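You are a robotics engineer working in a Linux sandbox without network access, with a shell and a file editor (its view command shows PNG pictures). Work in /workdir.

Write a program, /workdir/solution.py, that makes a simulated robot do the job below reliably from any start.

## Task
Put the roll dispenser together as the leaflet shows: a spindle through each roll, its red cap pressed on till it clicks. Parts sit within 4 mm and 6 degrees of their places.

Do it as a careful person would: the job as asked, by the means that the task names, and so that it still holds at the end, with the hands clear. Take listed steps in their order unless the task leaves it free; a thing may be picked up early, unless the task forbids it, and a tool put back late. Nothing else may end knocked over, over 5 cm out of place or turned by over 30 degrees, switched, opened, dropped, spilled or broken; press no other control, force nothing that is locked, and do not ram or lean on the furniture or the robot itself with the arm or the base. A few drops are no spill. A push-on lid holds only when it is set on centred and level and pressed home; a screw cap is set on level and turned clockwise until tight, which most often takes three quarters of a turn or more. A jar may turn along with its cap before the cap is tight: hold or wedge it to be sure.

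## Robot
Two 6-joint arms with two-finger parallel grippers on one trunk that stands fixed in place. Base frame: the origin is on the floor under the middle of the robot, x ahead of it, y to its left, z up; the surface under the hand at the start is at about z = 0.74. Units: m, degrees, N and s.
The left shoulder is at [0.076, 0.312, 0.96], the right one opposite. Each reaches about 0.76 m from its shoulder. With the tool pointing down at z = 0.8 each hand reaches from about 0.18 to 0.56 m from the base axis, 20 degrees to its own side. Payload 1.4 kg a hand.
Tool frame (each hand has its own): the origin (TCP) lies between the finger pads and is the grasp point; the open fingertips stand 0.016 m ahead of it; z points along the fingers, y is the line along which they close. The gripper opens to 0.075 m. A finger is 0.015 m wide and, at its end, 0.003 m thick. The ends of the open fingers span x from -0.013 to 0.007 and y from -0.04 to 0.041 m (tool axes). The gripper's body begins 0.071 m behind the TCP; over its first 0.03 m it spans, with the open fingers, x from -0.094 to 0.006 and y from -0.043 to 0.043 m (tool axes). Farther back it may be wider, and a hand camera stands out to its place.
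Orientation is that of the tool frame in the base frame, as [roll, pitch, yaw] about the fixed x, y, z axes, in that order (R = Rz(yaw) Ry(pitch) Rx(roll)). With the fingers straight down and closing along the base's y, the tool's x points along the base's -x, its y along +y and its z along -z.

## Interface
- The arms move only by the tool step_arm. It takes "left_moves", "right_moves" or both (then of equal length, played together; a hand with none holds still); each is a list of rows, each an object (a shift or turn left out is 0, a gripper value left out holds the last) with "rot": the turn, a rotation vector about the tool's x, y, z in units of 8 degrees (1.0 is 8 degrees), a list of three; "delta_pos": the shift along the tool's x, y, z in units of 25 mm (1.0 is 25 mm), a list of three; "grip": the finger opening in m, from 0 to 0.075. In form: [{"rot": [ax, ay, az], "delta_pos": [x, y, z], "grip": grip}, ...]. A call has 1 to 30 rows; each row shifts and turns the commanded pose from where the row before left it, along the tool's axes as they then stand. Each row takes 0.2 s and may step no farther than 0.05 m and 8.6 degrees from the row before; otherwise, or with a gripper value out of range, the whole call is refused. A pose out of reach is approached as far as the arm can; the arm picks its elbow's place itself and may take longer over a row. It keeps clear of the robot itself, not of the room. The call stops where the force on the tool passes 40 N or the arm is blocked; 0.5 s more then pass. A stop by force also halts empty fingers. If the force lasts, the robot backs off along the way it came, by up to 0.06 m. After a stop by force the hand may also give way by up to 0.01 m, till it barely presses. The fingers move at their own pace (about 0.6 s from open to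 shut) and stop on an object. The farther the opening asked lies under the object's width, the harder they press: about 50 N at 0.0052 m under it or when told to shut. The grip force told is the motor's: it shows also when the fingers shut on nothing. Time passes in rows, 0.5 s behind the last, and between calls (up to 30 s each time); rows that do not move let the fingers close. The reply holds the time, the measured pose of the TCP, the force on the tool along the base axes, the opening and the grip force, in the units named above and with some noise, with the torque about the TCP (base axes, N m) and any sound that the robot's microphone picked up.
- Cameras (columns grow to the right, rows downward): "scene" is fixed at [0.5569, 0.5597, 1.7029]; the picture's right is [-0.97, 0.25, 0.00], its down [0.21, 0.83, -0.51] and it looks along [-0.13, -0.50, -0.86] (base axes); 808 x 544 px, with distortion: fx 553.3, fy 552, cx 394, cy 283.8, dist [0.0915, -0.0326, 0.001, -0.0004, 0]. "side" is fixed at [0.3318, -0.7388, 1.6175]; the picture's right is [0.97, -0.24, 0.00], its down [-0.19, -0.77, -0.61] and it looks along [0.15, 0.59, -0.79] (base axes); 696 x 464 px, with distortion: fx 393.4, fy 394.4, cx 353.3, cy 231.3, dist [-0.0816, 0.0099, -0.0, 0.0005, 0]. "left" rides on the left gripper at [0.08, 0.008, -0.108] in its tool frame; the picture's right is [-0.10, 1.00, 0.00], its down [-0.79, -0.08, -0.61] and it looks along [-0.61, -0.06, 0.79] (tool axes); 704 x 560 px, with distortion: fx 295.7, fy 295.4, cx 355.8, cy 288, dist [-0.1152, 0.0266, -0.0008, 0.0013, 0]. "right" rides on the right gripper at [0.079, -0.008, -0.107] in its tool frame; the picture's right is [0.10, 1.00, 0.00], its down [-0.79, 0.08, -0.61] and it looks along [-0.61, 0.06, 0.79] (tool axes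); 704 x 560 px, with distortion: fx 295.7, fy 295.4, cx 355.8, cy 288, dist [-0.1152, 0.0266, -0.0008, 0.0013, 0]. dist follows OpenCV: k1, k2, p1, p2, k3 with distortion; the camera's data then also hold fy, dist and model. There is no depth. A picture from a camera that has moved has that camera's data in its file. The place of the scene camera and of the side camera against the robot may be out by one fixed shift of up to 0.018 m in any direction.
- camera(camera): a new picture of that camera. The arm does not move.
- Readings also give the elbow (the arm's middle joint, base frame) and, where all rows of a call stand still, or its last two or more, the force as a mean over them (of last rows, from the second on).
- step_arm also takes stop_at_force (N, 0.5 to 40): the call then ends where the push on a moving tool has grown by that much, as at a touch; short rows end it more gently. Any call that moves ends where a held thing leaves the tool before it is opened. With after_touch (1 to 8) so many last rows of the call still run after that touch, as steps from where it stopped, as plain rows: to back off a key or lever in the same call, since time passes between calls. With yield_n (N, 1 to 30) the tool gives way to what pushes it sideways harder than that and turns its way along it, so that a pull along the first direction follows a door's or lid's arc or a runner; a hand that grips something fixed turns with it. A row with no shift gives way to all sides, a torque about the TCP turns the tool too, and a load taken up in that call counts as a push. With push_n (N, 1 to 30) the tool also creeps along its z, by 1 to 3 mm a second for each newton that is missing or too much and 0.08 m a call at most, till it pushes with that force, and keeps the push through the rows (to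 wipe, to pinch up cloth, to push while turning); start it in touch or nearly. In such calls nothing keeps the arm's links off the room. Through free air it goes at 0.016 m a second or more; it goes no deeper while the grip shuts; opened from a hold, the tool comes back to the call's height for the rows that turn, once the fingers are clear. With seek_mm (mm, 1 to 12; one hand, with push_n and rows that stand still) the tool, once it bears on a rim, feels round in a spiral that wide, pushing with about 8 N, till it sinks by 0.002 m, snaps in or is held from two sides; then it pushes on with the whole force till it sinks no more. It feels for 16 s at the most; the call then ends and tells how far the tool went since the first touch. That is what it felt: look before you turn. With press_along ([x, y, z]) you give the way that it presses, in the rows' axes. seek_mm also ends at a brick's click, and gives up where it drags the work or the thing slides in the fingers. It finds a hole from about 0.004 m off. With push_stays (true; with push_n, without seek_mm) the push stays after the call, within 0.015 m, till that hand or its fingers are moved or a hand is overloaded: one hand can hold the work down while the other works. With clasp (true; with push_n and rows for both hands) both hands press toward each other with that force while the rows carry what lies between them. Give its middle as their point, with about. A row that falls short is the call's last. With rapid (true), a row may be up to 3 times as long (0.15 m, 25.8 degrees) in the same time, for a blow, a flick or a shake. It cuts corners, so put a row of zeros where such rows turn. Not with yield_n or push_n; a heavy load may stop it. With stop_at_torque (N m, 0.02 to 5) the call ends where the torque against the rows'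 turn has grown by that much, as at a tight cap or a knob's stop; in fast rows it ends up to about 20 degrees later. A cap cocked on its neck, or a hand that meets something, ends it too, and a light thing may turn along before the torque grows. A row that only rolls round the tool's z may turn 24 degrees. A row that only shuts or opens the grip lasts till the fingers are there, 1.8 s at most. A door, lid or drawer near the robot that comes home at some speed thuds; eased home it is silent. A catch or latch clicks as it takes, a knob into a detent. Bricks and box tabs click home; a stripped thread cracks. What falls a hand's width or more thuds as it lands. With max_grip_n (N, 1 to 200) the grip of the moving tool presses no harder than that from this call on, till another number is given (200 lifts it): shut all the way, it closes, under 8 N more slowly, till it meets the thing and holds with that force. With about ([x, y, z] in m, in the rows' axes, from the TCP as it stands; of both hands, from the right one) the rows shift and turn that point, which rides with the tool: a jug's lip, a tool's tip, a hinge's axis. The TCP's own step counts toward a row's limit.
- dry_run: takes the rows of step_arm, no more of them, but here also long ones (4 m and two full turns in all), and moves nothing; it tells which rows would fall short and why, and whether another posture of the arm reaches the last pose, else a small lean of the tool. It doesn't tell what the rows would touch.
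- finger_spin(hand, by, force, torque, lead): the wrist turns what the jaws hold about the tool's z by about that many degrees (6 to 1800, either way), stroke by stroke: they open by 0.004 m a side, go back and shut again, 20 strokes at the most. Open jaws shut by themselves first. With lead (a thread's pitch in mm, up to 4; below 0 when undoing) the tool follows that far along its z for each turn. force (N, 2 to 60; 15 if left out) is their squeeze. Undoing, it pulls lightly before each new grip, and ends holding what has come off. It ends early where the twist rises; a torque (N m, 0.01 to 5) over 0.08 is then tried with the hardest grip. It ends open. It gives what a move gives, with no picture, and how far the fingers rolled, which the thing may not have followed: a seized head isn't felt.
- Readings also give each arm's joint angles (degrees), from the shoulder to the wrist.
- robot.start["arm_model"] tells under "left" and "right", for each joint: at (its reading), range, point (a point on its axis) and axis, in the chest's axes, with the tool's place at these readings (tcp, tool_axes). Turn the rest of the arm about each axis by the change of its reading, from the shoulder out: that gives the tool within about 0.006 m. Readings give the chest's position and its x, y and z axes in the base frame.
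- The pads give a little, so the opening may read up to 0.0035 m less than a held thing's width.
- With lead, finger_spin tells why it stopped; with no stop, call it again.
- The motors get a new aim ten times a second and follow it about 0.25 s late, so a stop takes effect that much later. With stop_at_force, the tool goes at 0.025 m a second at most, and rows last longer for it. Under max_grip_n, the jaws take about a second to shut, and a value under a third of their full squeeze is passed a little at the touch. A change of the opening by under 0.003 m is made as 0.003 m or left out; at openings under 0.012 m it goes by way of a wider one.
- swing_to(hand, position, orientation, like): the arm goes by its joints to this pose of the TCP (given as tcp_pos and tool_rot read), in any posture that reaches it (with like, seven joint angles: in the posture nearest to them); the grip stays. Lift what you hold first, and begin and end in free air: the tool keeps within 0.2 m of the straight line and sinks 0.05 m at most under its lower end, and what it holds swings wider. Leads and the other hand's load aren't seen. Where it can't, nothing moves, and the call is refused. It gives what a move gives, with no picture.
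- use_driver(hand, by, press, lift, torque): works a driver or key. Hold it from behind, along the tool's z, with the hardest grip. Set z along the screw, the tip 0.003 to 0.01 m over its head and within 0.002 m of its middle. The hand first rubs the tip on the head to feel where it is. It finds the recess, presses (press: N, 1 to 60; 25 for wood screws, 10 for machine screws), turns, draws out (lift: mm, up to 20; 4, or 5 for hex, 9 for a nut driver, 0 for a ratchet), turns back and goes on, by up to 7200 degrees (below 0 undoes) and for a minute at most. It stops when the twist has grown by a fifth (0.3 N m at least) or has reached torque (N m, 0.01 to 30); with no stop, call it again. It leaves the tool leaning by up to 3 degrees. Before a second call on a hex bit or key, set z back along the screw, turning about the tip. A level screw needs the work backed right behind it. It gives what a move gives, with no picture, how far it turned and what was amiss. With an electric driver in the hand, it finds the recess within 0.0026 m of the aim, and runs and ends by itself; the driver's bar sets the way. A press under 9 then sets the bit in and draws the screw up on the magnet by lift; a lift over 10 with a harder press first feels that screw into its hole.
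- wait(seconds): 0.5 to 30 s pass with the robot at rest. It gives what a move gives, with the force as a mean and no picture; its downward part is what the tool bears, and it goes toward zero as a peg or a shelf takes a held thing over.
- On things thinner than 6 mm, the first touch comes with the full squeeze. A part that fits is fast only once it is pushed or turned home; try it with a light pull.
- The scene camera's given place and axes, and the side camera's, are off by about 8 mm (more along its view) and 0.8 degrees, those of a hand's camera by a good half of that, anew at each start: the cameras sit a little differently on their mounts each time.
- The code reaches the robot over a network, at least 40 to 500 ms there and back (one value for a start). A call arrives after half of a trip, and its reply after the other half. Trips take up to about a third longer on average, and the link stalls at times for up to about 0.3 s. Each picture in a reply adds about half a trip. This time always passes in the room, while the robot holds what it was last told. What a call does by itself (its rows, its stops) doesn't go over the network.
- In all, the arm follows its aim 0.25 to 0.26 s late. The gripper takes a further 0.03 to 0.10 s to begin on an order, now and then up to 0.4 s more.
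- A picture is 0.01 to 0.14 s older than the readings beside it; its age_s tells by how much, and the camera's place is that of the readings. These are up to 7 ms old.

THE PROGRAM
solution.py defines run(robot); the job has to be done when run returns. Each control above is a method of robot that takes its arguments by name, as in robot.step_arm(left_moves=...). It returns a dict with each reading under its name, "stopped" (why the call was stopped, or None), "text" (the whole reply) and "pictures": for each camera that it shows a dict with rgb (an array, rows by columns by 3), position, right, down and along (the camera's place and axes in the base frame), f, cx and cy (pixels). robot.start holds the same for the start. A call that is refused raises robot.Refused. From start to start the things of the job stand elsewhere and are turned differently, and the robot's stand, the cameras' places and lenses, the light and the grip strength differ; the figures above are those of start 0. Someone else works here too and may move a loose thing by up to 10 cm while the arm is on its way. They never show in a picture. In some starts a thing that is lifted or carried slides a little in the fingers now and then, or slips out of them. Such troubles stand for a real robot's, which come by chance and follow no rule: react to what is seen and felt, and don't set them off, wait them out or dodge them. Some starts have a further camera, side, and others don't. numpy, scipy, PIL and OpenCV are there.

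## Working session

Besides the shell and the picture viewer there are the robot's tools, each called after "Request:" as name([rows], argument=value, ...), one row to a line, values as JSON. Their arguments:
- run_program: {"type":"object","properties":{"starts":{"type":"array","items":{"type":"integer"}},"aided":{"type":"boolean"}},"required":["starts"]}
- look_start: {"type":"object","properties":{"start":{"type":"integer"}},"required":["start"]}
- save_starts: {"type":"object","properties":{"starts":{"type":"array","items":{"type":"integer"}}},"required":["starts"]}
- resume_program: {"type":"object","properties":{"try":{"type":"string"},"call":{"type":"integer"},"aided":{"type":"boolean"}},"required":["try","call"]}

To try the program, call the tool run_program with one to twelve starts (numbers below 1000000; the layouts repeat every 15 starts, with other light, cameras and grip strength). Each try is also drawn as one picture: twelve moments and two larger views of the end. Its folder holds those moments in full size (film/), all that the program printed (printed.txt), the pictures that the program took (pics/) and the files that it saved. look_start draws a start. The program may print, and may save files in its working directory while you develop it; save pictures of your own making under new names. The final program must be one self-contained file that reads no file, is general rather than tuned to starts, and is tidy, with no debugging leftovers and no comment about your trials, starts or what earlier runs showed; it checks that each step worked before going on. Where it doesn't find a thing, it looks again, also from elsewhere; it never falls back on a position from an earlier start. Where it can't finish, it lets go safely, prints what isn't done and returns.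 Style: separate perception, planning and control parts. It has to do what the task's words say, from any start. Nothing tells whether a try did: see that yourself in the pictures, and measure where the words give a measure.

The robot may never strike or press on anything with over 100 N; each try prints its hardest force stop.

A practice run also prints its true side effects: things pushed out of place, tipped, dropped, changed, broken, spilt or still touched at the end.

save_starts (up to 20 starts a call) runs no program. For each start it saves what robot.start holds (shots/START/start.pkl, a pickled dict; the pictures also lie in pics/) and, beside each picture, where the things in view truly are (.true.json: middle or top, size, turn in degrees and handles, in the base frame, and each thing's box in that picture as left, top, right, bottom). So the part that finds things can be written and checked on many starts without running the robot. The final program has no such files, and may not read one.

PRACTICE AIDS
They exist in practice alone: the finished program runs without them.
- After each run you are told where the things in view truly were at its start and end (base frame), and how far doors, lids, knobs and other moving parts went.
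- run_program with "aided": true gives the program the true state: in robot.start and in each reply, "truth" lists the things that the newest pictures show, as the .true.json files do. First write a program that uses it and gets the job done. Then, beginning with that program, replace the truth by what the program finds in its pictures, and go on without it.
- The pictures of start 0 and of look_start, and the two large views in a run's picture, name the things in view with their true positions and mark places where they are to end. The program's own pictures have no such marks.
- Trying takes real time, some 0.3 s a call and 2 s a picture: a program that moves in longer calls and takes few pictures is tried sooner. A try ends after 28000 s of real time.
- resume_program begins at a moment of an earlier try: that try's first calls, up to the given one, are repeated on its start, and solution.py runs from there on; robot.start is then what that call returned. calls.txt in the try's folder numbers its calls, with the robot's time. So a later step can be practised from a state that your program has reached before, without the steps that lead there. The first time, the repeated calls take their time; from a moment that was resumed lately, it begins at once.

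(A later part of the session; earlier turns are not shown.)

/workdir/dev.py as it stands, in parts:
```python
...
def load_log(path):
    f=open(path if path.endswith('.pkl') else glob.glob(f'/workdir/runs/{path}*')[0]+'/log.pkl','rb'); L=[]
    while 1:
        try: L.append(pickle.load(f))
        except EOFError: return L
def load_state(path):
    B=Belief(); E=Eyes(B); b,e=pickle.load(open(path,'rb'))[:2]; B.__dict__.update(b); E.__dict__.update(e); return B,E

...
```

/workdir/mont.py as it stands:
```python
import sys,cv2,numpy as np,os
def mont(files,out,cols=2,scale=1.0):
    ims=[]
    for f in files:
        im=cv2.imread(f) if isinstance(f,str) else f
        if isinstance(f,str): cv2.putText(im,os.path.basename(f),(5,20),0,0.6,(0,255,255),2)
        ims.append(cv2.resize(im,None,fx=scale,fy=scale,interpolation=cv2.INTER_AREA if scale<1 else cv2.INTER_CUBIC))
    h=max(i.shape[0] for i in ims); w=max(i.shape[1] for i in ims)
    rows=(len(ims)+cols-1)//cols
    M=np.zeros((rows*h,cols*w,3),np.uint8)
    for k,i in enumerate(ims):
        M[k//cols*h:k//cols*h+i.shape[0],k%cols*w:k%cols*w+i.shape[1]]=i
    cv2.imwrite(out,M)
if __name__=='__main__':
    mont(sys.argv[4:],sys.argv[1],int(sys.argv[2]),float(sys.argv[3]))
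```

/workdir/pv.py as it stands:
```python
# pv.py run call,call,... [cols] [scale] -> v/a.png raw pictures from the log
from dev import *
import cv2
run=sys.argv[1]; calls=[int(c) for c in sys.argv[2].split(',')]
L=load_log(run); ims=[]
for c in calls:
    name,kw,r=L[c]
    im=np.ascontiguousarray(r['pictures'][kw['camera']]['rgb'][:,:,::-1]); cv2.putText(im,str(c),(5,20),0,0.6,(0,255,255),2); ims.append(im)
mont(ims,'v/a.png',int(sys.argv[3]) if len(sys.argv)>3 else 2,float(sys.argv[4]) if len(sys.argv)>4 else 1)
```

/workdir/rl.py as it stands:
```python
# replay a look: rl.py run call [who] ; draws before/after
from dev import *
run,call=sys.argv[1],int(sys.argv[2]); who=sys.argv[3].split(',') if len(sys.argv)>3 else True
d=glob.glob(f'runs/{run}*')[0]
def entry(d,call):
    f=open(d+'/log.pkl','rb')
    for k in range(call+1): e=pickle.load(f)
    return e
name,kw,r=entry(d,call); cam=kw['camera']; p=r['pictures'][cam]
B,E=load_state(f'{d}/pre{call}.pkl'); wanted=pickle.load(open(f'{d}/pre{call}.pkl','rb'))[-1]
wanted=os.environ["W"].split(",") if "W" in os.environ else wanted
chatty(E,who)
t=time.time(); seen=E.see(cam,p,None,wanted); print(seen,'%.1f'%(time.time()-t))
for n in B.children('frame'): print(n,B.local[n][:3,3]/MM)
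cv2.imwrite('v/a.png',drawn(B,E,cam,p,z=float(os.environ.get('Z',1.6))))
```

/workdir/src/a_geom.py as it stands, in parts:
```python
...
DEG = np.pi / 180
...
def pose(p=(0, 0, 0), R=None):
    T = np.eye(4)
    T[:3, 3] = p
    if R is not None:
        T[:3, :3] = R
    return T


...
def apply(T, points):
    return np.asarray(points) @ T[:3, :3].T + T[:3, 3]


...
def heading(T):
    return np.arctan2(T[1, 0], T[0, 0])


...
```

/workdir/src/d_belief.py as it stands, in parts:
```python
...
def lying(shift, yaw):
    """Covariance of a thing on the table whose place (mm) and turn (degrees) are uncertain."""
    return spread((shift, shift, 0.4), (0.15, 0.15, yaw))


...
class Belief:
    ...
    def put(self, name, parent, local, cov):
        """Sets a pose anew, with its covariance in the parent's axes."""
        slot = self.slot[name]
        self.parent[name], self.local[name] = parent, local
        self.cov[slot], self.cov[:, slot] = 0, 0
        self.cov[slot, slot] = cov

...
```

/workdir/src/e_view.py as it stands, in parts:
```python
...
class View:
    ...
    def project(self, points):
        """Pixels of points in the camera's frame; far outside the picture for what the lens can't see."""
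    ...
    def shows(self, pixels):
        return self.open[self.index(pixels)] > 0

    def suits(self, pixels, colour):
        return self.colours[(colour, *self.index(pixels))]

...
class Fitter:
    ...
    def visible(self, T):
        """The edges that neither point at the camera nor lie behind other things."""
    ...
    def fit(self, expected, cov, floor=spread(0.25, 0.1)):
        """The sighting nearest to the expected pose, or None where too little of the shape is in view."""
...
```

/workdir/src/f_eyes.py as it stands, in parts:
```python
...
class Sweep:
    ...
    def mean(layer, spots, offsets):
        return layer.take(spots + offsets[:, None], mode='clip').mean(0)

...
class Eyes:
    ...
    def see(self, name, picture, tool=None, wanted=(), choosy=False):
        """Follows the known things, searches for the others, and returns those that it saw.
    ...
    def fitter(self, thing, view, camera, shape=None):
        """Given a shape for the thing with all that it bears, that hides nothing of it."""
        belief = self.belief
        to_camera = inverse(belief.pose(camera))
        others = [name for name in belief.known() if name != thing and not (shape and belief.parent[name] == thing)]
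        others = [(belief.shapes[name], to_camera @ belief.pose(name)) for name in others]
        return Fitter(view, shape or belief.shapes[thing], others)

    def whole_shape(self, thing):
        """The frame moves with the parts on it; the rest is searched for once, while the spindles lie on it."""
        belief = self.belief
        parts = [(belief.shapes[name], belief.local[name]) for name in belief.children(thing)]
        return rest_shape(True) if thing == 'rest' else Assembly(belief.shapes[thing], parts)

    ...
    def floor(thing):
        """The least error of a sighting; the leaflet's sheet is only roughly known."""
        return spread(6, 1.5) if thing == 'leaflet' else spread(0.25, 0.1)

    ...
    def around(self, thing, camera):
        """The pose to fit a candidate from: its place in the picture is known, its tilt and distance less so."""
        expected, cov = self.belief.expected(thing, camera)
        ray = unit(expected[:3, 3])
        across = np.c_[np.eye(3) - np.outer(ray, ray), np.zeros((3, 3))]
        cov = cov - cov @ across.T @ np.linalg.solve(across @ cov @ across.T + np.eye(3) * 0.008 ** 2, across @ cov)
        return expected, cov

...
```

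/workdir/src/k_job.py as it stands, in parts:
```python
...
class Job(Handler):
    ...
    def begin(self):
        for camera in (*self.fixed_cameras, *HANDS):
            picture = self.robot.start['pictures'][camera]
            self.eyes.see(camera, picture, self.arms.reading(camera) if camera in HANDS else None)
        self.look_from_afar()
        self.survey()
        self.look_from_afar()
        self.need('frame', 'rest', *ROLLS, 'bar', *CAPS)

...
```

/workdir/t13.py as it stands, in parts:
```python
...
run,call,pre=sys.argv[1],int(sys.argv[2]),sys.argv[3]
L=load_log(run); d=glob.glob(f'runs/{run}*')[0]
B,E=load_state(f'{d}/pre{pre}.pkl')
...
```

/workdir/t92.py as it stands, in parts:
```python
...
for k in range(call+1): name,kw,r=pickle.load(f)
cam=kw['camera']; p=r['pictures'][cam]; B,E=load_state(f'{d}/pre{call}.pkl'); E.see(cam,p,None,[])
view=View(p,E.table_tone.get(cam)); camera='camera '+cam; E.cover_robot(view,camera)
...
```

```bash
cd /workdir && python3 pv.py 039_start171 3,4,6,8 2 1.0; sed -n 1,287p src/c_shape.py
```

```text
# ======================================================================================
# Shapes of the parts and of the gripper (drawn in mm)
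# ======================================================================================
PALE, GREY, STEEL, DARK, RED, GREEN, BROWN, BLUE = range(8)
Outline = namedtuple('Outline', 'point tangent outward colour')


class Shape:
    """Convex pieces (for hiding and for clearance) and the edges that a camera can see."""

    def __init__(self, spacing=3.0):
        self.spacing = spacing * MM
        self.corners, self.creases, self.tubes, self.patches = [], [], [], []

    def bulk(self, corners):
        """A convex piece whose edges are not looked for."""
        self.corners.append(np.array(corners, float) * MM)
        return self

    def hull(self, corners, colour):
        """A convex piece with sharp edges."""
        corners = self.bulk(corners).corners[-1]
        planes = self.planes_of(corners)
        touches = np.abs(corners @ planes[:, :3].T + planes[:, 3]) < 1e-7
        for i, j in itertools.combinations(range(len(corners)), 2):
            normals = planes[touches[i] & touches[j], :3]
            if len(normals) == 2 and normals[0] @ normals[1] < 0.9:
                for point in self.along(corners[i], corners[j]):
                    self.creases.append((point, unit(corners[j] - corners[i]), *normals, np.zeros(3), colour, True))
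        return self

    def prism(self, xs, section, colour):
        return self.hull([(x, y, z) for x in xs for y, z in section], colour)

    def turned(self, profile, T=np.eye(4)):
        """A round piece about T's x axis: (x, radius, colour from there on), outside to the left of the line."""
        colours = [entry[2] for entry in profile]
        profile = np.array([entry[:2] for entry in profile], float) * MM
        steps = unit(np.diff(profile, axis=0))
        normals = np.c_[-steps[:, 1], steps[:, 0]]
        origin, axis = T[:3, 3], T[:3, 0]

        def spokes(count):
            angles = np.arange(count) * 2 * np.pi / count
            return np.outer(np.cos(angles), T[:3, 1]) + np.outer(np.sin(angles), T[:3, 2])
        for k, (x, r) in enumerate(profile[1:-1]):
            colour, away = colours[k + 1], np.zeros(3)
            if normals[k] @ normals[k + 1] > 0.999:
                colour, away = (colours[k], axis) if colour == GREY else (colour, -axis)
            for spoke in spokes(20 if r < 7 * MM and colour != STEEL else 36):
                before, after = normals[k:k + 2] @ [axis, spoke]
                point = origin + x * axis + r * spoke
                self.creases.append((point, np.cross(axis, spoke), before, after, away, colour, False))
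        for (x0, r0), (x1, r1), colour in zip(profile, profile[1:], colours):
            if r0 == r1 and x1 > x0:
                self.tubes.append((self.along(origin + x0 * axis, origin + x1 * axis), axis, r0, colour))
        widest = profile[profile[:, 1] == profile[:, 1].max()][[0, -1]]
        return self.bulk(np.vstack([origin + x * axis + r * spokes(12) for x, r in widest]) / MM)

    def patch(self, xs, ys, zs, colour):
        """Points inside the thing that show this colour from all sides."""
        self.patches.append((lattice(xs, ys, zs) * MM, colour))
        return self

    def along(self, a, b):
        count = max(1, int(norm(b - a) / self.spacing + 0.37))
        return a + np.outer((np.arange(count) + 0.5) / count, b - a)

    @staticmethod
    def planes_of(corners):
        planes = ConvexHull(corners).equations
        return planes[np.unique(planes.round(6) + 0.0, axis=0, return_index=True)[1]]

    def done(self):
        """Packs the pieces into one array and drops the edges where two of them join."""
        planes = [self.planes_of(corners) for corners in self.corners]
        self.planes = np.array([np.resize(p, (max(map(len, planes)), 4)) for p in planes])
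        self.low, self.high = np.vstack(self.corners).min(0), np.vstack(self.corners).max(0)
        if self.creases:
            point, tangent, n1, n2, away, colour, may_join = (np.array(c) for c in zip(*self.creases))
            apart = 0.3 * MM * unit(n1 - n2)
            keep = ~may_join | (np.minimum(self.distance(point + apart), self.distance(point - apart)) > -0.05 * MM)
            self.creases = [c[keep] for c in (point, tangent, n1, n2, away, colour)]
        return self

    def skin(self, spacing):
        """Points on the pieces' faces, about this far apart."""
        points = []
        for corners in self.corners:
            for face in corners[ConvexHull(corners).simplices]:
                count = int(norm(face - np.roll(face, 1, 0), axis=1).max() / spacing * 1.5) + 2
                shares = lattice(*[np.linspace(0, 1, count)] * 2)
                shares = shares[shares.sum(1) < 1.001]
                points.append(face[0] + shares @ (face[1:] - face[0]))
        points = np.vstack(self.corners + points)
        first = np.unique(np.round(points / spacing), axis=0, return_index=True)[1]
        return np.unique(np.vstack(self.corners + [points[first]]), axis=0)

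    def distance(self, points):
        """Distance of points from the nearest piece (never too large; below zero inside)."""
        flat = self.planes.reshape(-1, 4)
        heights = flat[:, :3] @ points.T + flat[:, 3:]
        return heights.reshape(*self.planes.shape[:2], len(points)).max(1).min(0)

    def hides(self, points, eye, grown=-0.3 * MM):
        """Which points lie behind a piece as seen from the eye."""
        rays = eye - points
        cuts = (np.array([self.low - 3 * MM, self.high + 3 * MM])[:, None] - points) / np.where(rays == 0, 1e-9, rays)
        hidden = np.maximum(cuts.min(0).max(1), 0) < np.minimum(cuts.max(0).min(1), 1)
        flat = self.planes.reshape(-1, 4)
        size = (hidden.sum(), *self.planes.shape[:2])
        height = (points[hidden] @ flat[:, :3].T + flat[:, 3] - grown).reshape(size)
        slope = (rays[hidden] @ flat[:, :3].T).reshape(size)
        cut = -height / np.where(np.abs(slope) < 1e-9, 1e-9, slope)
        enter = np.where(slope <= -1e-9, cut, 0).max(2)
        leave = np.where(slope > -1e-9, cut, 1).min(2)
        hidden[hidden] = (np.maximum(enter, 0) < leave).any(1)
        return hidden

    def outline(self, eye):
        """The edge points that show from the eye; outward leads off their colour, and is zero for mere folds."""
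        point, tangent, n1, n2, away, colour = self.creases
        view = unit(eye - point)
        facing = np.sort(np.c_[(view * n1).sum(1), (view * n2).sum(1)])
        rim = facing[:, 0] < 0
        seen = np.where(rim, facing[:, 1] > 0.05, (facing[:, 0] > 0.1) & (colour != DARK) & (colour != STEEL))
        parts = [(point[seen], tangent[seen], (unit(n1 + n2) * rim[:, None] + away)[seen], colour[seen])]
        for centres, axis, radius, colour in self.tubes:
            toward = eye - centres[0] - axis * (axis @ (eye - centres[0]))
            ratio = radius / norm(toward)
            for sign in (1, -1) if ratio < 0.9 else ():
                out = ratio * unit(toward) + sign * np.sqrt(1 - ratio ** 2) * np.cross(axis, unit(toward))
                same = np.ones((len(centres), 1))
                parts.append((centres + radius * out, same * axis, same * out, np.full(len(centres), colour)))
        edges = Outline(*(np.concatenate(c) for c in zip(*parts)))
        return subset(edges, ~self.hides(edges.point, eye))


def subset(edges, keep):
    return Outline(*(column[keep] for column in edges))


class Assembly:
    """A shape with the parts that sit on it, given as (shape, pose)."""

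    def __init__(self, base, parts):
        self.parts, self.patches, self.corners = [(base, np.eye(4)), *parts], base.patches, base.corners

    def outline(self, eye):
        outlines = []
        for part in self.parts:
            shape, T = part
            point, tangent, outward, colour = shape.outline(apply(inverse(T), eye))
            edges = Outline(apply(T, point), tangent @ T[:3, :3].T, outward @ T[:3, :3].T, colour)
            for other, back in [(other[0], inverse(other[1])) for other in self.parts if other is not part]:
                edges = subset(edges, ~other.hides(apply(back, edges.point), apply(back, eye), 0.0))
            outlines.append(edges)
        return Outline(*map(np.concatenate, zip(*outlines)))


UPRIGHT = turn(EY * -np.pi / 2)
CRADLES = (0.076, 0.016, -0.044)
AXIS_HEIGHT, WALL, PLATE_TOP, PEG_ROW = 0.0355, 0.113, 0.013, -0.089
REST_SLOTS = [pose((0.011, y, 0.021)) for y in (-0.06, 0.0, 0.06)]
SPINDLE_HALF, KNOB_FACE, CAP_HALF = 0.133, 0.111, 0.012


def on_axis(cradle, x=0.0, up=0.0):
    """A pose on a cradle's axis, in the frame's own axes."""
    return pose((x, CRADLES[cradle], AXIS_HEIGHT + up))


def frame_shape():
    """Origin under the plate's middle, x toward the knobs, y away from the pegs."""
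    shape = Shape(4.0).hull(lattice((-113, 113), (-104, 104), (0, 13)), GREY)
    ends = [-74] + [y / MM + d for y in CRADLES[::-1] for d in (-7.5, 7.5)] + [104]
    for side in (1, -1):
        xs = (side * 105, side * 113)
        shape.hull(lattice(xs, (-74, 104), (13, 28.4)), GREY)
        for a, b in zip(ends[::2], ends[1::2]):
            shape.prism(xs, [(a, 28.4), (b, 28.4), (b, 54), (b - 4, 58), (a + 4, 58), (a, 54)], GREY)
        peg = pose((side * 0.09, PEG_ROW, 0), UPRIGHT)
        shape.turned([(13, 4, GREY), (28, 4, GREY), (31, 2.3, GREY), (31, 0, GREY)], peg)
        for y in CRADLES:
            rail = [(y / MM + side * d, z) for d, z in [(9.5, 13), (20, 24.1), (24.1, 24.1), (13, 13)]]
            shape.prism((-80, 80), rail, GREY)
    shape.patch((-107, 0, 107), range(-60, 101, 32), [12], PALE)
    return shape.patch(range(-99, 100, 33), [-95], [12], PALE).done()


def roll_shape(colour):
    """A card core, and a pale label with two green stripes round the middle."""
    wrapper = GREY if colour == PALE else colour
    label = [(-25.3, 22, GREY), (-23, 22, GREEN), (-20, 22, GREY), (20, 22, GREEN), (23, 22, GREY), (25.3, 22, wrapper)]
    profile = [(-70, 12, BROWN), (-100, 12, BROWN), (-100, 22, wrapper), *(label[1:-1] if colour == PALE else label),
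               (100, 22, wrapper), (100, 12, BROWN), (70, 12, BROWN)]
    return Shape().turned(profile).patch((-92, -65, -38, 38, 65, 92), (-14, 14), [0], colour).done()


def with_spindle(shape, T):
    """x points from the tip to the knob."""
    shaft = [(-133, 0), (-133, 3.1), (-128.4, 6), (111, 6)]
    knob = [(111, 6), (111, 12.6), (112, 13.6), (132, 13.6), (133, 12.6), (133, 0)]
    return shape.turned([(x, r, STEEL) for x, r in shaft], T).turned([(x, r, DARK) for x, r in knob], T)


def spindle_shape():
    shape = with_spindle(Shape(), np.eye(4))
    return shape.patch(range(-125, 101, 25), [0], [0], GREY).patch((117, 127), (-7, 7), [0], DARK).done()


def cap_shape():
    """x points out of the bore."""
    profile = [(-12, 0), (-12, 12), (-10.2, 13.8), (12, 13.8), (12, 0)]
    return Shape().turned([(x, r, RED) for x, r in profile]).patch((-8, 8), (-9, 0, 9), [0], RED).done()


def bar_shape():
    shape = Shape(4.0).hull(lattice((-110, 110), (-10, 10), (-11, 11)), GREY)
    for x, side in itertools.product((-0.09, 0.09), (1, -1)):
        hole = pose((x, 0, 0), turn(EY * side * np.pi / 2))
        shape.turned([(11, 6, GREY), (11, 5, GREY), (6, 5, GREY)], hole).corners.pop()
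    return shape.patch(range(-105, 106, 30), (-5, 5), [0], GREY).done()


@functools.lru_cache(maxsize=None)
def rest_shape(loaded=False):
    """Origin under the board's middle; the spindles lie along x, in three pairs of V blocks."""
    shape = Shape(4.0).hull(lattice((-100, 100), (-80, 80), (0, 5)), BROWN)
    for x, y, side in itertools.product((-80, 80), (-60, 0, 60), (1, -1)):
        section = [(2, 5), (2, 15), (12, 24), (16, 22), (16, 5)]
        shape.bulk([(x + dx, y + side * dy, z) for dx in (-6, 6) for dy, z in section])
    shape.patch(range(-90, 91, 45), (-75, -30, 30, 75), [5], BROWN)
    if loaded:
        for slot in REST_SLOTS:
            with_spindle(shape, slot)
        shape.patch((128, 138), (-60, 0, 60), [21], DARK).patch(range(-110, 111, 55), (-60, 0, 60), [21], GREY)
    return shape.done()


def leaflet_shape():
    """Origin under the middle of the sheet's lower edge, y to the back."""
    shape = Shape(8.0).prism((-210, 210), [(0, 0), (1, 0), (151, 265), (150, 265)], PALE)
    shape.bulk([(x, y, z) for x in (-205, 205) for y, z in [(10, 0), (193, 0), (128, 212)]])
    shape.patch(range(-200, 201, 50), [4], [7], PALE).patch((-203, 203), [45], [80], PALE)
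    return shape.patch(range(-200, 201, 50), [-12], [0], BLUE).patch((-222, 222), [0], [0], BLUE).done()


@functools.lru_cache(maxsize=None)
def mount_shape():
    """The robot's platform, with its pole and the arms' feet, in the base frame."""
    shape = Shape().bulk(lattice((-80, 170), (-440, 440), (800, 860)))
    for x, y, top in ((60, 300, 1000), (60, -300, 1000), (-25, 0, 1700)):
        shape.bulk(lattice((x - 38, x + 38), (y - 38, y + 38), (860, top)))
    return shape.done()


FINGER_FRONT = [(6.1, 23.0, -48), (6.1, 14.6, -28), (5.3, 7.6, -9), (6, 4.9, 4), (6, 2.7, 16), (6, 0, 16)]
FINGER_BACK = [(-5.4, 0, 16), (-21.8, 0.15, -3), (-40.5, 1.6, -23)]


@functools.lru_cache(maxsize=None)
def gripper_shape(opening):
    """The hand in the tool frame with its camera as the last piece; opening in whole mm."""
    sections = [(16, -6, 2.7), (-9, -28, 7.6), (-30, -48, 15.5), (-50, -92, 24), (-72, -94, 24)]
    shape = Shape()
    for side, pair in itertools.product((1, -1), zip(sections, sections[1:])):
        shape.bulk([(x, side * (opening / 2 + y), z) for z, back, thick in pair for x in (back, 6) for y in (0, thick)])
    shape.bulk(lattice((-94, 8), (-45, 45), (-101, -72))).bulk(lattice((-10, 8), (-45, 45), (-72, -63)))
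    shape.bulk([(-44 + 34 * np.cos(a), 34 * np.sin(a), z) for a in np.arange(8) * np.pi / 4 for z in (-101, -170)])
    return shape.bulk([*lattice([-12], (-6, 6), (-138, -120)), *lattice((66, 104), (-24, 24), (-138, -94))]).done()


class FingerEdges:
    """The fingers' silhouette, which shows a hand's camera where it sits on the hand."""

    def __init__(self, opening):
        line = np.array(FINGER_FRONT + FINGER_BACK) * MM + EY * opening / 2
        pairs = [(a * (1, side, 1), b * (1, side, 1), side) for side in (1, -1) for a, b in zip(line, line[1:])]
        self.parts = [(p, unit(b - a), side) for a, b, side in pairs for p in Shape(2.0).along(a, b)]

    def outline(self, eye):
        point, tangent, side = (np.array(c) for c in zip(*self.parts))
        outward = unit(np.cross(tangent, eye - point)) * side[:, None]
        return Outline(point, tangent, outward, np.full(len(point), DARK))
```

View /workdir/v/a.png

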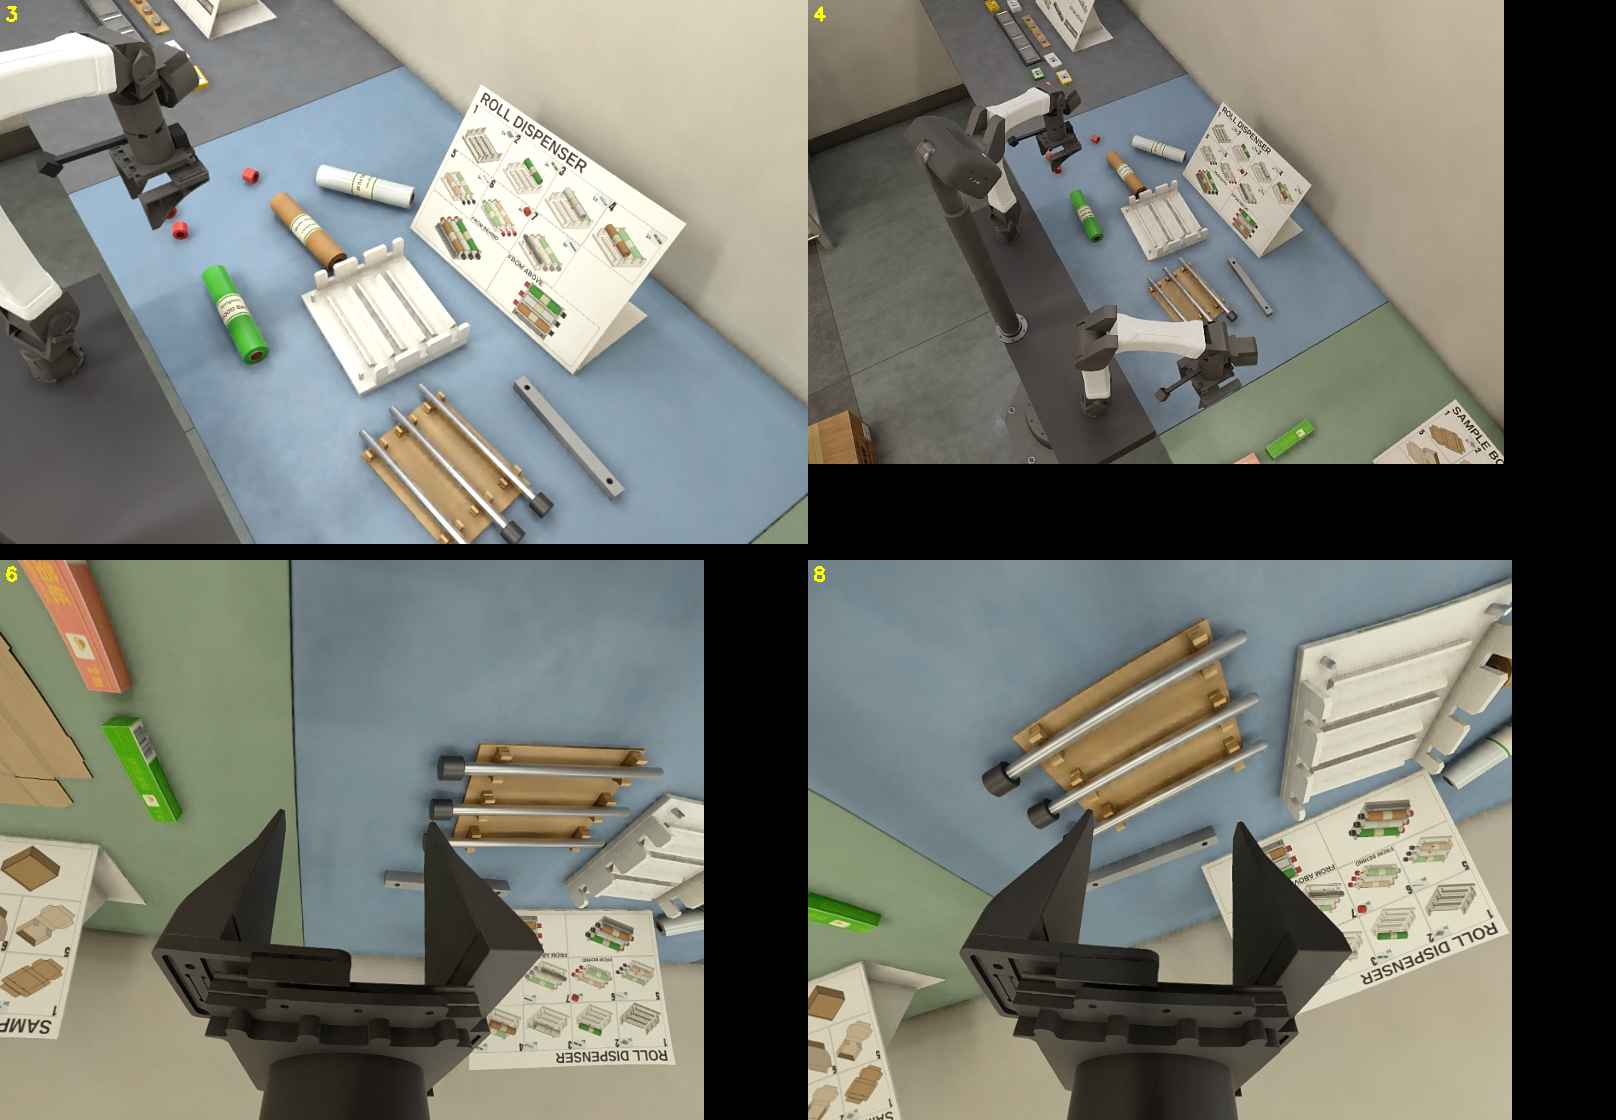

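```bash
cd /workdir && for c in 3 4 6 8 13 15 16; do echo == $c; python3 rl.py 039_start171 $c rest 2>&1 | cut -c1-200; done
```

```text
== 3
    rest scene sd9.0 700 m0.52 c0.72 e152 sh0.92 surp 0.8 [ 461.56 -109.48  740.4 ] 97
    rest scene sd9.0 700 m0.52 c0.71 e152 sh0.92 surp 0.9 [ 461.5  -109.48  740.35] 97
{'cap 2', 'cap 3', 'frame', 'leaflet', 'green roll', 'brown roll', 'white roll'} 0.5
== 4
    rest side sd9.5 483 m0.72 c0.84 e253 sh0.63 surp 8.9 [ 462.28 -121.5   740.86] -84
    rest side sd9.5 378 m0.46 c0.68 e36 sh0.49 surp 9.6 [ 470.82 -215.49  740.5 ] -87
    rest side sd9.5 397 m0.51 c0.66 e71 sh0.52 surp 1.6 [ 475.04 -206.63  740.33] -85
{'brown roll', 'leaflet', 'green roll', 'frame', 'cap 3', 'white roll'} 0.5
== 6
    rest right sd9.7 649 m0.85 c0.86 e488 sh0.92 surp 2.7 [ 465.15 -107.34  740.36] -83
    rest right sd9.6 683 m0.46 c0.52 e86 sh0.97 surp 3.2 [ 404.51 -115.74  741.81] -83
    rest right sd9.5 683 m0.46 c0.52 e88 sh0.97 surp 1.4 [ 404.54 -115.65  741.76] -83
    rest right sd10.0 482 m0.56 c0.75 e124 sh0.68 surp 7.3 [450.79  17.71 740.52] 96
    rest right sd10.0 539 m0.57 c0.75 e151 sh0.76 surp 4.5 [453.61  -1.49 740.61] 96
    rest right sd9.8 528 m0.26 c0.33 e-115 sh0.80 surp 2.0 [ 521.87 -143.63  740.05] -55
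    rest right sd10.0 425 m0.33 c0.29 e-52 sh0.57 surp 1.2 [ 591.58 -165.1   739.69] 9
    rest right sd10.8 71 m0.58 c0.55 e20 sh0.12 surp 11.1 [741.97 390.92 739.33] 137
    rest right sd10.8 81 m0.59 c0.56 e25 sh0.12 surp 4.9 [739.63 388.01 739.73] 131
{'white roll', 'leaflet', 'frame'} 0.9
== 8
    rest right sd8.9 620 m0.57 c0.97 e192 sh0.92 surp 1.0 [ 474.21 -105.77  740.24] -83
    rest right sd8.9 619 m0.58 c0.97 e198 sh0.92 surp 0.1 [ 474.1  -105.74  740.32] -83
{'white roll', 'frame', 'leaflet', 'brown roll'} 0.6
== 13
    rest left sd9.1 653 m0.63 c0.89 e261 sh0.91 surp 9.6 [ 476.59 -111.23  738.94] -83
    rest left sd9.1 653 m0.62 c0.89 e252 sh0.91 surp 1.4 [ 476.68 -111.45  738.82] -83
    rest left sd9.0 421 m0.46 c0.82 e41 sh0.61 surp 4.8 [ 417.78 -115.97  739.93] -83
    rest left sd9.0 422 m0.47 c0.86 e60 sh0.61 surp 3.1 [ 418.85 -119.43  738.54] -83
    rest left sd9.5 168 m0.18 c0.30 e-57 sh0.26 surp 6.4 [597.36 423.2  739.83] -49
    rest left sd8.8 270 m0.31 c0.51 e-46 sh0.40 surp 2.9 [ 358.24 -103.26  740.18] -174
{'green roll', 'cap 3', 'brown roll', 'leaflet', 'frame'} 0.9
== 15
    rest scene sd8.6 700 m0.52 c0.71 e151 sh0.92 surp 1.0 [ 474.97 -110.49  740.33] 97
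    rest scene sd8.6 701 m0.52 c0.72 e153 sh0.92 surp 0.5 [ 474.97 -110.51  740.35] 97
{'cap 3', 'leaflet', 'frame', 'white roll', 'cap 2', 'green roll', 'brown roll'} 0.5
== 16
    rest side sd9.0 601 m0.66 c0.68 e265 sh0.79 surp 2.5 [ 474.54 -109.48  740.15] 96
    rest side sd8.9 406 m0.30 c0.49 e-66 sh0.53 surp 1.2 [358.46 -99.58 739.63] -170
{'leaflet', 'white roll', 'cap 3', 'frame', 'brown roll', 'green roll'} 0.5
```

```bash
cd /workdir && cat > t96.py <<'E'
from dev import *
run=sys.argv[1]; d=glob.glob(f'runs/{run}*')[0]; L=load_log(d+'/log.pkl'); ims=[]
for call in map(int,sys.argv[2].split(',')):
    name,kw,r=L[call]; cam=kw['camera']; p=r['pictures'][cam]
    B,E=load_state(f'{d}/pre{call}.pkl'); best=[]
    tp=E.try_place
    def try_place(thing,T,view,camera):
        if thing=='rest':
            B.put(thing,None,T,lying(8,5)); F=E.fitter(thing,view,camera,E.whole_shape(thing)); s=F.fit(*E.around(thing,camera),E.floor(thing))
            if s:
                pts,col=F.shape.patches[1]; px=view.project(apply(s.pose,pts))
                print(call,'m%.2f c%.2f ends%.2f'%(s.matched,s.coloured,s.ends),round(heading(B.pose(camera)@s.pose)/DEG),view.suits(px,col),view.shows(px)*1); best.append((s.evidence,s,F,view))
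        return tp(thing,T,view,camera)
    E.try_place=try_place; E.see(cam,p,None,())
    _,s,F,v=max(best,key=lambda e:e[0]); z=2; im=cv2.resize(p['rgb'][:,:,::-1],None,fx=z,fy=z,interpolation=cv2.INTER_CUBIC)
    u=v.project(apply(s.pose,F.visible(s.pose).point))
    for a in u[v.shows(u)]: cv2.circle(im,tuple(((a+.5)*z*16-8).astype(int).tolist()),10,(255,0,255),-1,shift=4)
    c=(u.mean(0)*z).astype(int); x0=np.clip(c[0]-380,0,im.shape[1]-760); y0=np.clip(c[1]-280,0,im.shape[0]-560); ims.append(im[y0:y0+560,x0:x0+760])
while len(ims)%2: ims.append(ims[0]*0)
cv2.imwrite('v/a.png',np.vstack([np.hstack(ims[k:k+2]) for k in range(0,len(ims),2)]))
E
python3 t96.py 039_start171 3,6,8,13
```

```text
3 m0.52 c0.72 ends0.45 97 [0. 0. 0. 0. 0. 0.] [1 1 1 1 1 1]
6 m0.85 c0.86 ends0.79 -83 [0. 0. 1. 0. 0. 1.] [1 1 0 1 1 0]
6 m0.46 c0.52 ends0.48 -83 [0. 0. 0. 0. 0. 0.] [1 1 1 1 1 1]
6 m0.56 c0.75 ends0.37 96 [0. 0. 0. 0. 0. 0.] [1 0 0 1 0 0]
6 m0.26 c0.33 ends0.23 -55 [0. 0. 1. 0. 0. 0.] [1 1 0 1 1 0]
6 m0.33 c0.29 ends0.57 9 [0. 1. 1. 0. 1. 1.] [0 0 0 1 0 0]
6 m0.58 c0.55 ends1.00 137 [0. 1. 0. 0. 0. 0.] [0 0 0 0 0 0]
8 m0.57 c0.97 ends0.87 -83 [1.   1.   1.   0.71 0.52 1.  ] [1 1 0 1 1 0]
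13 m0.63 c0.89 ends0.71 -83 [0.98 1.   1.   1.   1.   1.  ] [0 1 1 0 1 1]
13 m0.46 c0.82 ends0.66 -83 [1.   0.61 1.   1.   1.   1.  ] [0 1 1 0 0 1]
13 m0.18 c0.30 ends0.12 -49 [0.97 1.   1.   0.   0.96 1.  ] [0 0 0 0 0 0]
13 m0.31 c0.51 ends0.39 -174 [0. 1. 1. 0. 1. 1.] [0 0 0 0 0 0]
```

View /workdir/v/a.png

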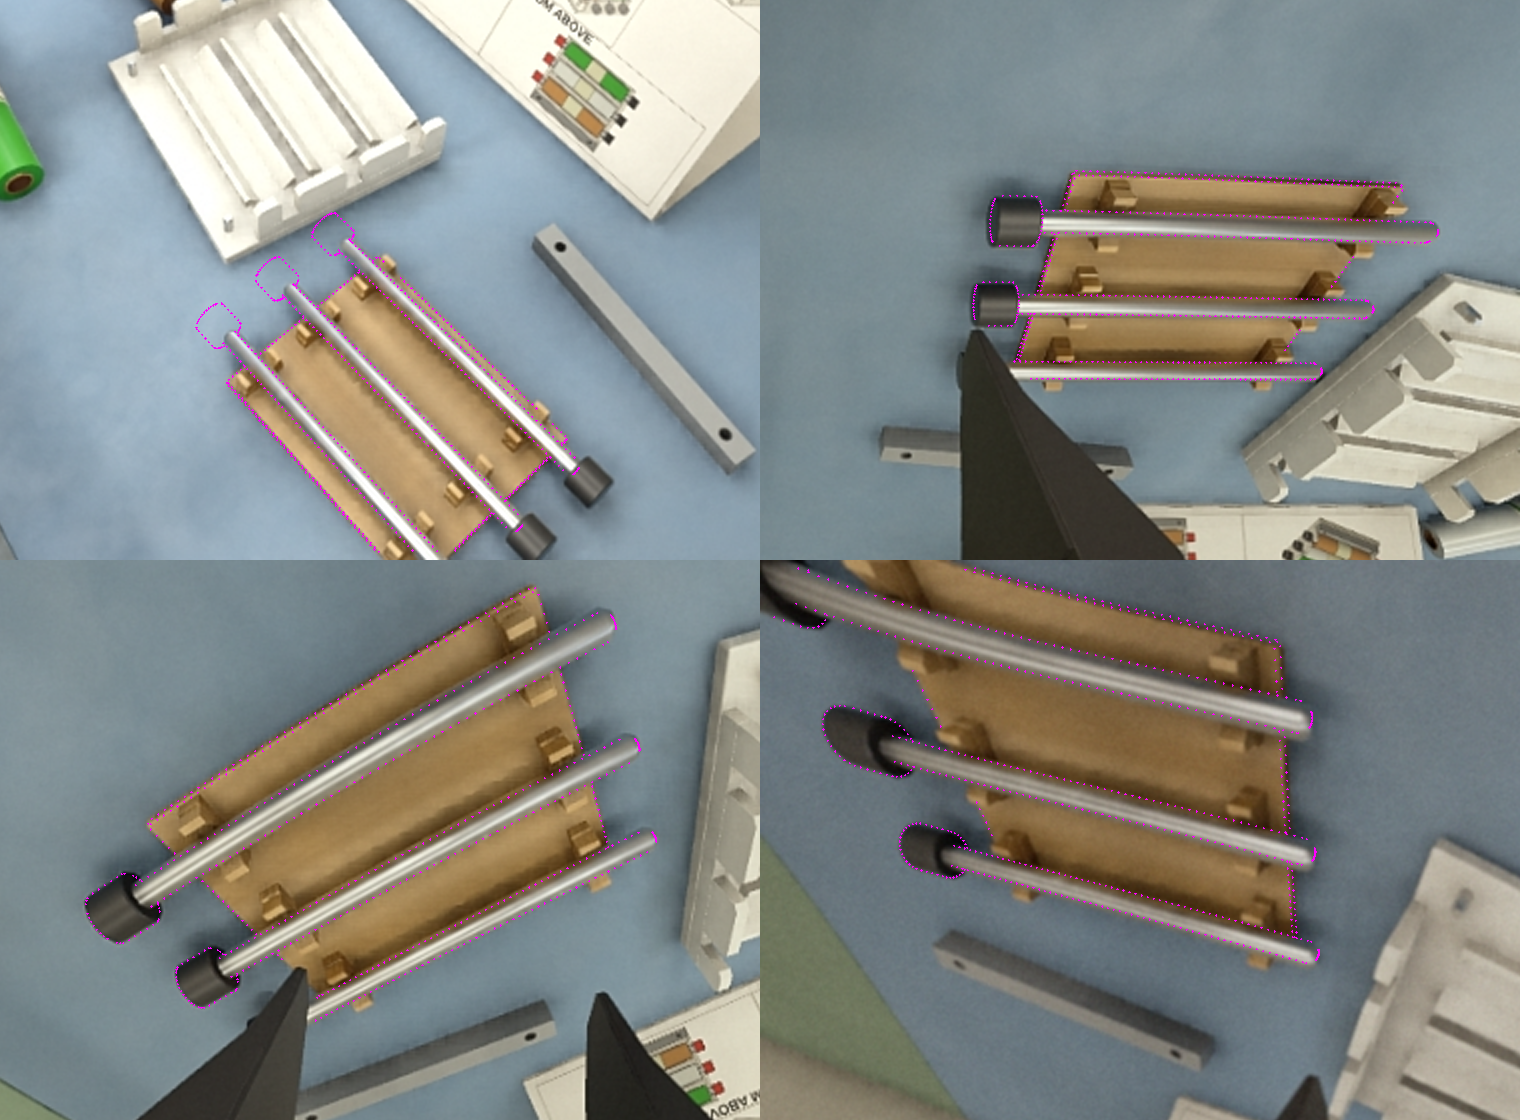

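```bash
cd /workdir && nproc && free -g | head -2 && ls runs | sed 's/_.*//' | uniq -c | tail -32 | tr '\n' ' '; du -sh runs; df -h . | tail -1; cat src/d_belief.py
```

```text
2
               total        used        free      shared  buff/cache   available
Mem:               3           0           2           0           1           3
      1 008       1 009       2 010       8 011       6 012       1 013       1 014       6 015       6 016       1 017       6 018       4 019       6 020       1 021       1 022       1 023       6 024       1 025       1 026       1 027       6 028       6 029       1 030       1 031       1 032       1 033       4 034       6 035      12 036       1 037       1 038      12 039 6.0G	runs
/dev/vda        252G  7.9G   74G  10% /
# ======================================================================================
# Perception: the estimate of where everything is
# ======================================================================================
ROLLS = ('green roll', 'white roll', 'brown roll')
SPINDLES = ('spindle 1', 'spindle 2', 'spindle 3')
CAPS = ('cap 1', 'cap 2', 'cap 3')
PARTS = (*ROLLS, 'bar', *SPINDLES, *CAPS)
THINGS = ('leaflet', 'frame', 'rest', *PARTS)
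FIXED_CAMERAS = ('scene', 'side')
ARM_SLACK = spread(0.9, 0.13)


def make_shapes():
    return {'frame': frame_shape(), 'rest': rest_shape(), 'bar': bar_shape(), 'leaflet': leaflet_shape(),
            **dict(zip(ROLLS, map(roll_shape, (GREEN, PALE, BROWN)))),
            **dict.fromkeys(SPINDLES, spindle_shape()), **dict.fromkeys(CAPS, cap_shape())}


def stance(name):
    """How a thing lies on the table, as its pose over the origin."""
    if name in SPINDLES:
        return pose((0, 0, TABLE + 0.010), turn(EY * -1.8 * DEG))
    return pose((0, 0, TABLE + (0.022 if name in ROLLS else 0.0137 if name in CAPS else 0.011 if name == 'bar' else 0)))


def lying(shift, yaw):
    """Covariance of a thing on the table whose place (mm) and turn (degrees) are uncertain."""
    return spread((shift, shift, 0.4), (0.15, 0.15, yaw))


def tumbled(T):
    """Covariance of a long thing that may lie aslant on other things."""
    axes = np.kron(np.diag((1, 0)), np.eye(3)) + np.kron(np.diag((0, 1)), levelled(T)[:3, :3])
    return axes @ spread((12, 12, 14), (20, 10, 6)) @ axes.T


def grip_play(local, shift, angle):
    """Covariance of a held thing that may have slid and turned about the grasp point."""
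    carry = twist_carry(local[:3, 3])
    return carry @ spread(shift, angle) @ carry.T


class Belief:
    """A tree of uncertain poses with one joint covariance (an iterated Kalman filter).

    Each arm has a shoulder, offsets of its joints' readings, some slack at the tool, which is
    forgotten as the arm moves, and a camera. A thing hangs on the table, a hand or another thing.
    """

    def __init__(self):
        names = [f'{part} {hand}' for hand in HANDS for part in ('shoulder', 'joints', 'camera')]
        names += [*HANDS, *THINGS, *(f'camera {name}' for name in FIXED_CAMERAS)]
        self.slot = {name: slice(6 * k, 6 * k + 6) for k, name in enumerate(names)}
        self.cov = np.zeros((6 * len(names),) * 2)
        self.parent, self.local, self.read_joints, self.lost_at = {}, {}, {}, {}
        self.table_top, self.mouth_votes, self.fallen = None, dict.fromkeys(CAPS, 0.0), {}
        self.opening = dict.fromkeys(HANDS, OPEN)
        self.shapes = make_shapes()
        for hand in HANDS:
            self.put(f'shoulder {hand}', None, pose(shoulder(hand)), spread(3, 0.4))
            self.put(f'joints {hand}', f'shoulder {hand}', np.zeros(6), np.eye(6) * (2.2 * DEG) ** 2)
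            self.put(hand, f'joints {hand}', np.eye(4), ARM_SLACK)

    def put(self, name, parent, local, cov):
        """Sets a pose anew, with its covariance in the parent's axes."""
        slot = self.slot[name]
        self.parent[name], self.local[name] = parent, local
        self.cov[slot], self.cov[:, slot] = 0, 0
        self.cov[slot, slot] = cov

    def snapshot(self):
        return dict(self.parent), dict(self.local), self.cov.copy()

    def restore(self, snapshot):
        self.parent, self.local, self.cov = (part.copy() for part in snapshot)

    def loosen(self, name, cov):
        self.cov[self.slot[name], self.slot[name]] += cov

    def forget(self, name):
        """What hangs on a forgotten thing is known again once that is found."""
        if self.knows(name):
            self.lost_at[name] = self.pose(name)[:3, 3]
        self.parent.pop(name, None)
        self.mouth_votes[name] = 0.0

    def forget_doubles(self):
        """Two caps that seem to lie at one place are one and the same."""
        places = {name: self.local[name][:3, 3] for name in CAPS if name in self.children(None)}
        for first, second in itertools.combinations(places, 2):
            if norm(places[first] - places[second]) < 0.012:
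                self.forget(second)

    def let_fall(self, name):
        """Notes where a part fell; till it is grasped again, it may lie anyhow."""
        self.forget(name)
        if name in PARTS and name in self.lost_at:
            self.fallen[name] = self.lost_at[name]

    def play(self, name, wide):
        """How far a thing may have crept since it was last seen or, if wide, have been nudged."""
        if self.parent[name] is None:
            return lying(12 if name == 'frame' else 8, 5) if wide else spread((0.2, 0.2, 0.05), (0.02, 0.02, 0.08))
        if self.parent[name] in HANDS:
            shift, angle = ((7, 0.5, 5), (1.5, 7, 1)) if wide else ((0.4, 0.1, 0.4), (0.1, 0.4, 0.1))
            return grip_play(self.local[name], shift, angle)
        if wide:
            return spread((5, 0.5, 0.5), 0.3) if name in (*ROLLS, 'bar') else spread((10, 2, 2), 1.0)
        return spread((0.5, 0.1, 0.1), 0.05)

    def grasped(self, name, hand):
        """The closing jaws centre a thing between them and square it to their faces."""
        T = self.relative(name, hand)[0]
        self.fallen.pop(name, None)
        if name != 'frame':
            along, across = unit(T[:3, 0] * (1, 0, 1)), EY if T[1, 1] > 0 else -EY
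            T = pose(T[:3, 3] * (1, 0, 1), np.c_[along, across, np.cross(along, across)])
        self.put(name, hand, T, grip_play(T, (1.5, 0.5, 1.5), (0.7, 1.0, 0.5)))

    def laid_down(self, name):
        T = self.pose(name)
        self.put(name, None, flat_pose(*T[:2, 3], 0, heading(T)) @ stance(name), lying(3, 2))

    def seated(self, names, cradle):
        """The one of these things that sits on a cradle's axis, or None."""
        for name in names:
            if self.parent.get(name) == 'frame':
                off_axis = norm(self.local[name][1:3, 3] - (CRADLES[cradle], AXIS_HEIGHT))
                if off_axis < (0.006 if name in ROLLS else 0.025):
                    return name
        return None

    def is_in_a_wall(self, name):
        """A roll has little play along its cradle: where it seems to have gone farther, the frame has moved."""
        return name in ROLLS and self.parent[name] == 'frame' and abs(self.local[name][0, 3]) > 6.5 * MM

    def load(self, hand):
        """The thing that the hand carries, or None."""
        return next(iter(self.children(hand)), None)

    def knows(self, name):
        return name is None or name in self.parent and self.knows(self.parent[name])

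    def known(self):
        return [name for name in THINGS if self.knows(name)]

    def children(self, name):
        return [child for child in self.known() if self.parent[child] == name]

    def set_reading(self, hand, tool):
        """Takes the tool's pose as the motors tell it."""
        q = solve_joints(shifted(tool, -shoulder(hand)))
        way = norm((q - self.read_joints.get(hand, q)) * (1, 1, 1, 0.5, 0.5, 0.2))
        self.read_joints[hand] = q
        if way > 0.1 * DEG:
            kept, slot = 0.9 * np.exp(-way / 0.25), self.slot[hand]
            self.local[hand] = nudged(np.eye(4), kept * twist_between(np.eye(4), self.local[hand]))
            self.cov[slot] *= kept
            self.cov[:, slot] *= kept
            self.loosen(hand, (1 - kept ** 2) * ARM_SLACK)
            self.loosen(f'joints {hand}', np.eye(6) * min(way, 0.5) * (0.04 * DEG) ** 2)

    def joints(self, hand):
        return self.read_joints[hand] + self.local[f'joints {hand}']

    def step(self, name):
        """A pose in its parent's frame, and the twist of it that each of its six states gives."""
        if not name.startswith('joints'):
            return self.local[name], np.eye(6)
        T, points, axes = chain(self.joints(name.split()[1]))
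        return T, np.vstack([np.cross(axes, T[:3, 3] - points).T, axes.T])

    def pose(self, name):
        return np.eye(4) if name is None else self.pose(self.parent[name]) @ self.step(name)[0]

    def locate(self, name):
        """A pose in the base frame, and its twist as a linear function of the state."""
        if name is None:
            return np.eye(4), np.zeros((6, len(self.cov)))
        outer, J = self.locate(self.parent[name])
        local, own = self.step(name)
        T = outer @ local
        J = twist_carry(T[:3, 3] - outer[:3, 3]) @ J
        J[:, self.slot[name]] += twist_turn(outer[:3, :3]) @ own
        return T, J

    def relative(self, name, base):
        """The same, seen from another pose of the tree."""
        (T, J), (B, K) = self.locate(name), self.locate(base)
        return inverse(B) @ T, twist_turn(B[:3, :3].T) @ (J - twist_carry(T[:3, 3] - B[:3, 3]) @ K)

    def expected(self, name, base):
        T, H = self.relative(name, base)
        return T, H @ self.cov @ H.T

    def surprise(self, name, camera, sighting):
        """Squared Mahalanobis distance of a sighting from what is expected."""
        T, cov = self.expected(name, camera)
        miss = sighting.weights @ twist_between(T, sighting.pose) + sighting.rest
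        return miss @ np.linalg.solve(sighting.weights @ cov @ sighting.weights.T + np.eye(6), miss)

    def learn(self, name, camera, sighting):
        before, change = dict(self.local), np.zeros(len(self.cov))
        for _ in range(3):
            T, H = self.relative(name, camera)
            H = sighting.weights @ H
            miss = sighting.weights @ twist_between(T, sighting.pose) + sighting.rest
            gain = np.linalg.solve(H @ self.cov @ H.T + np.eye(6), H @ self.cov).T
            change = gain @ (miss + H @ change)
            for key, value in before.items():
                step = change[self.slot[key]]
                self.local[key] = value + step if value.ndim == 1 else nudged(value, step)
        self.cov -= gain @ H @ self.cov
        self.cov = (self.cov + self.cov.T) / 2

    # ---- the arms as they truly stand ----
    def joints_for(self, hand, tools):
        """True joint angles that bring the tool to these poses, and the room that they leave."""
        tools = np.asarray(tools)
        q = solve_joints(inverse(self.pose(f'shoulder {hand}')) @ tools @ inverse(self.local[hand]))
        room = np.minimum(joint_room(q - self.local[f'joints {hand}']), (q[..., 2] - ELBOW_KINK - 10 * DEG) / 2)
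        return q, np.minimum(room, (mount_gap(tools) - 5 * MM) * 0.4 * DEG / MM)

    def tool_at(self, hand, q):
        return self.pose(f'shoulder {hand}') @ chain(q)[0] @ self.local[hand]

    def balls(self, hand, q):
        return apply(self.pose(f'shoulder {hand}'), arm_balls(chain(q)[1]))

    def gripper(self, hand):
        return gripper_shape(round(self.opening[hand] / MM))
```

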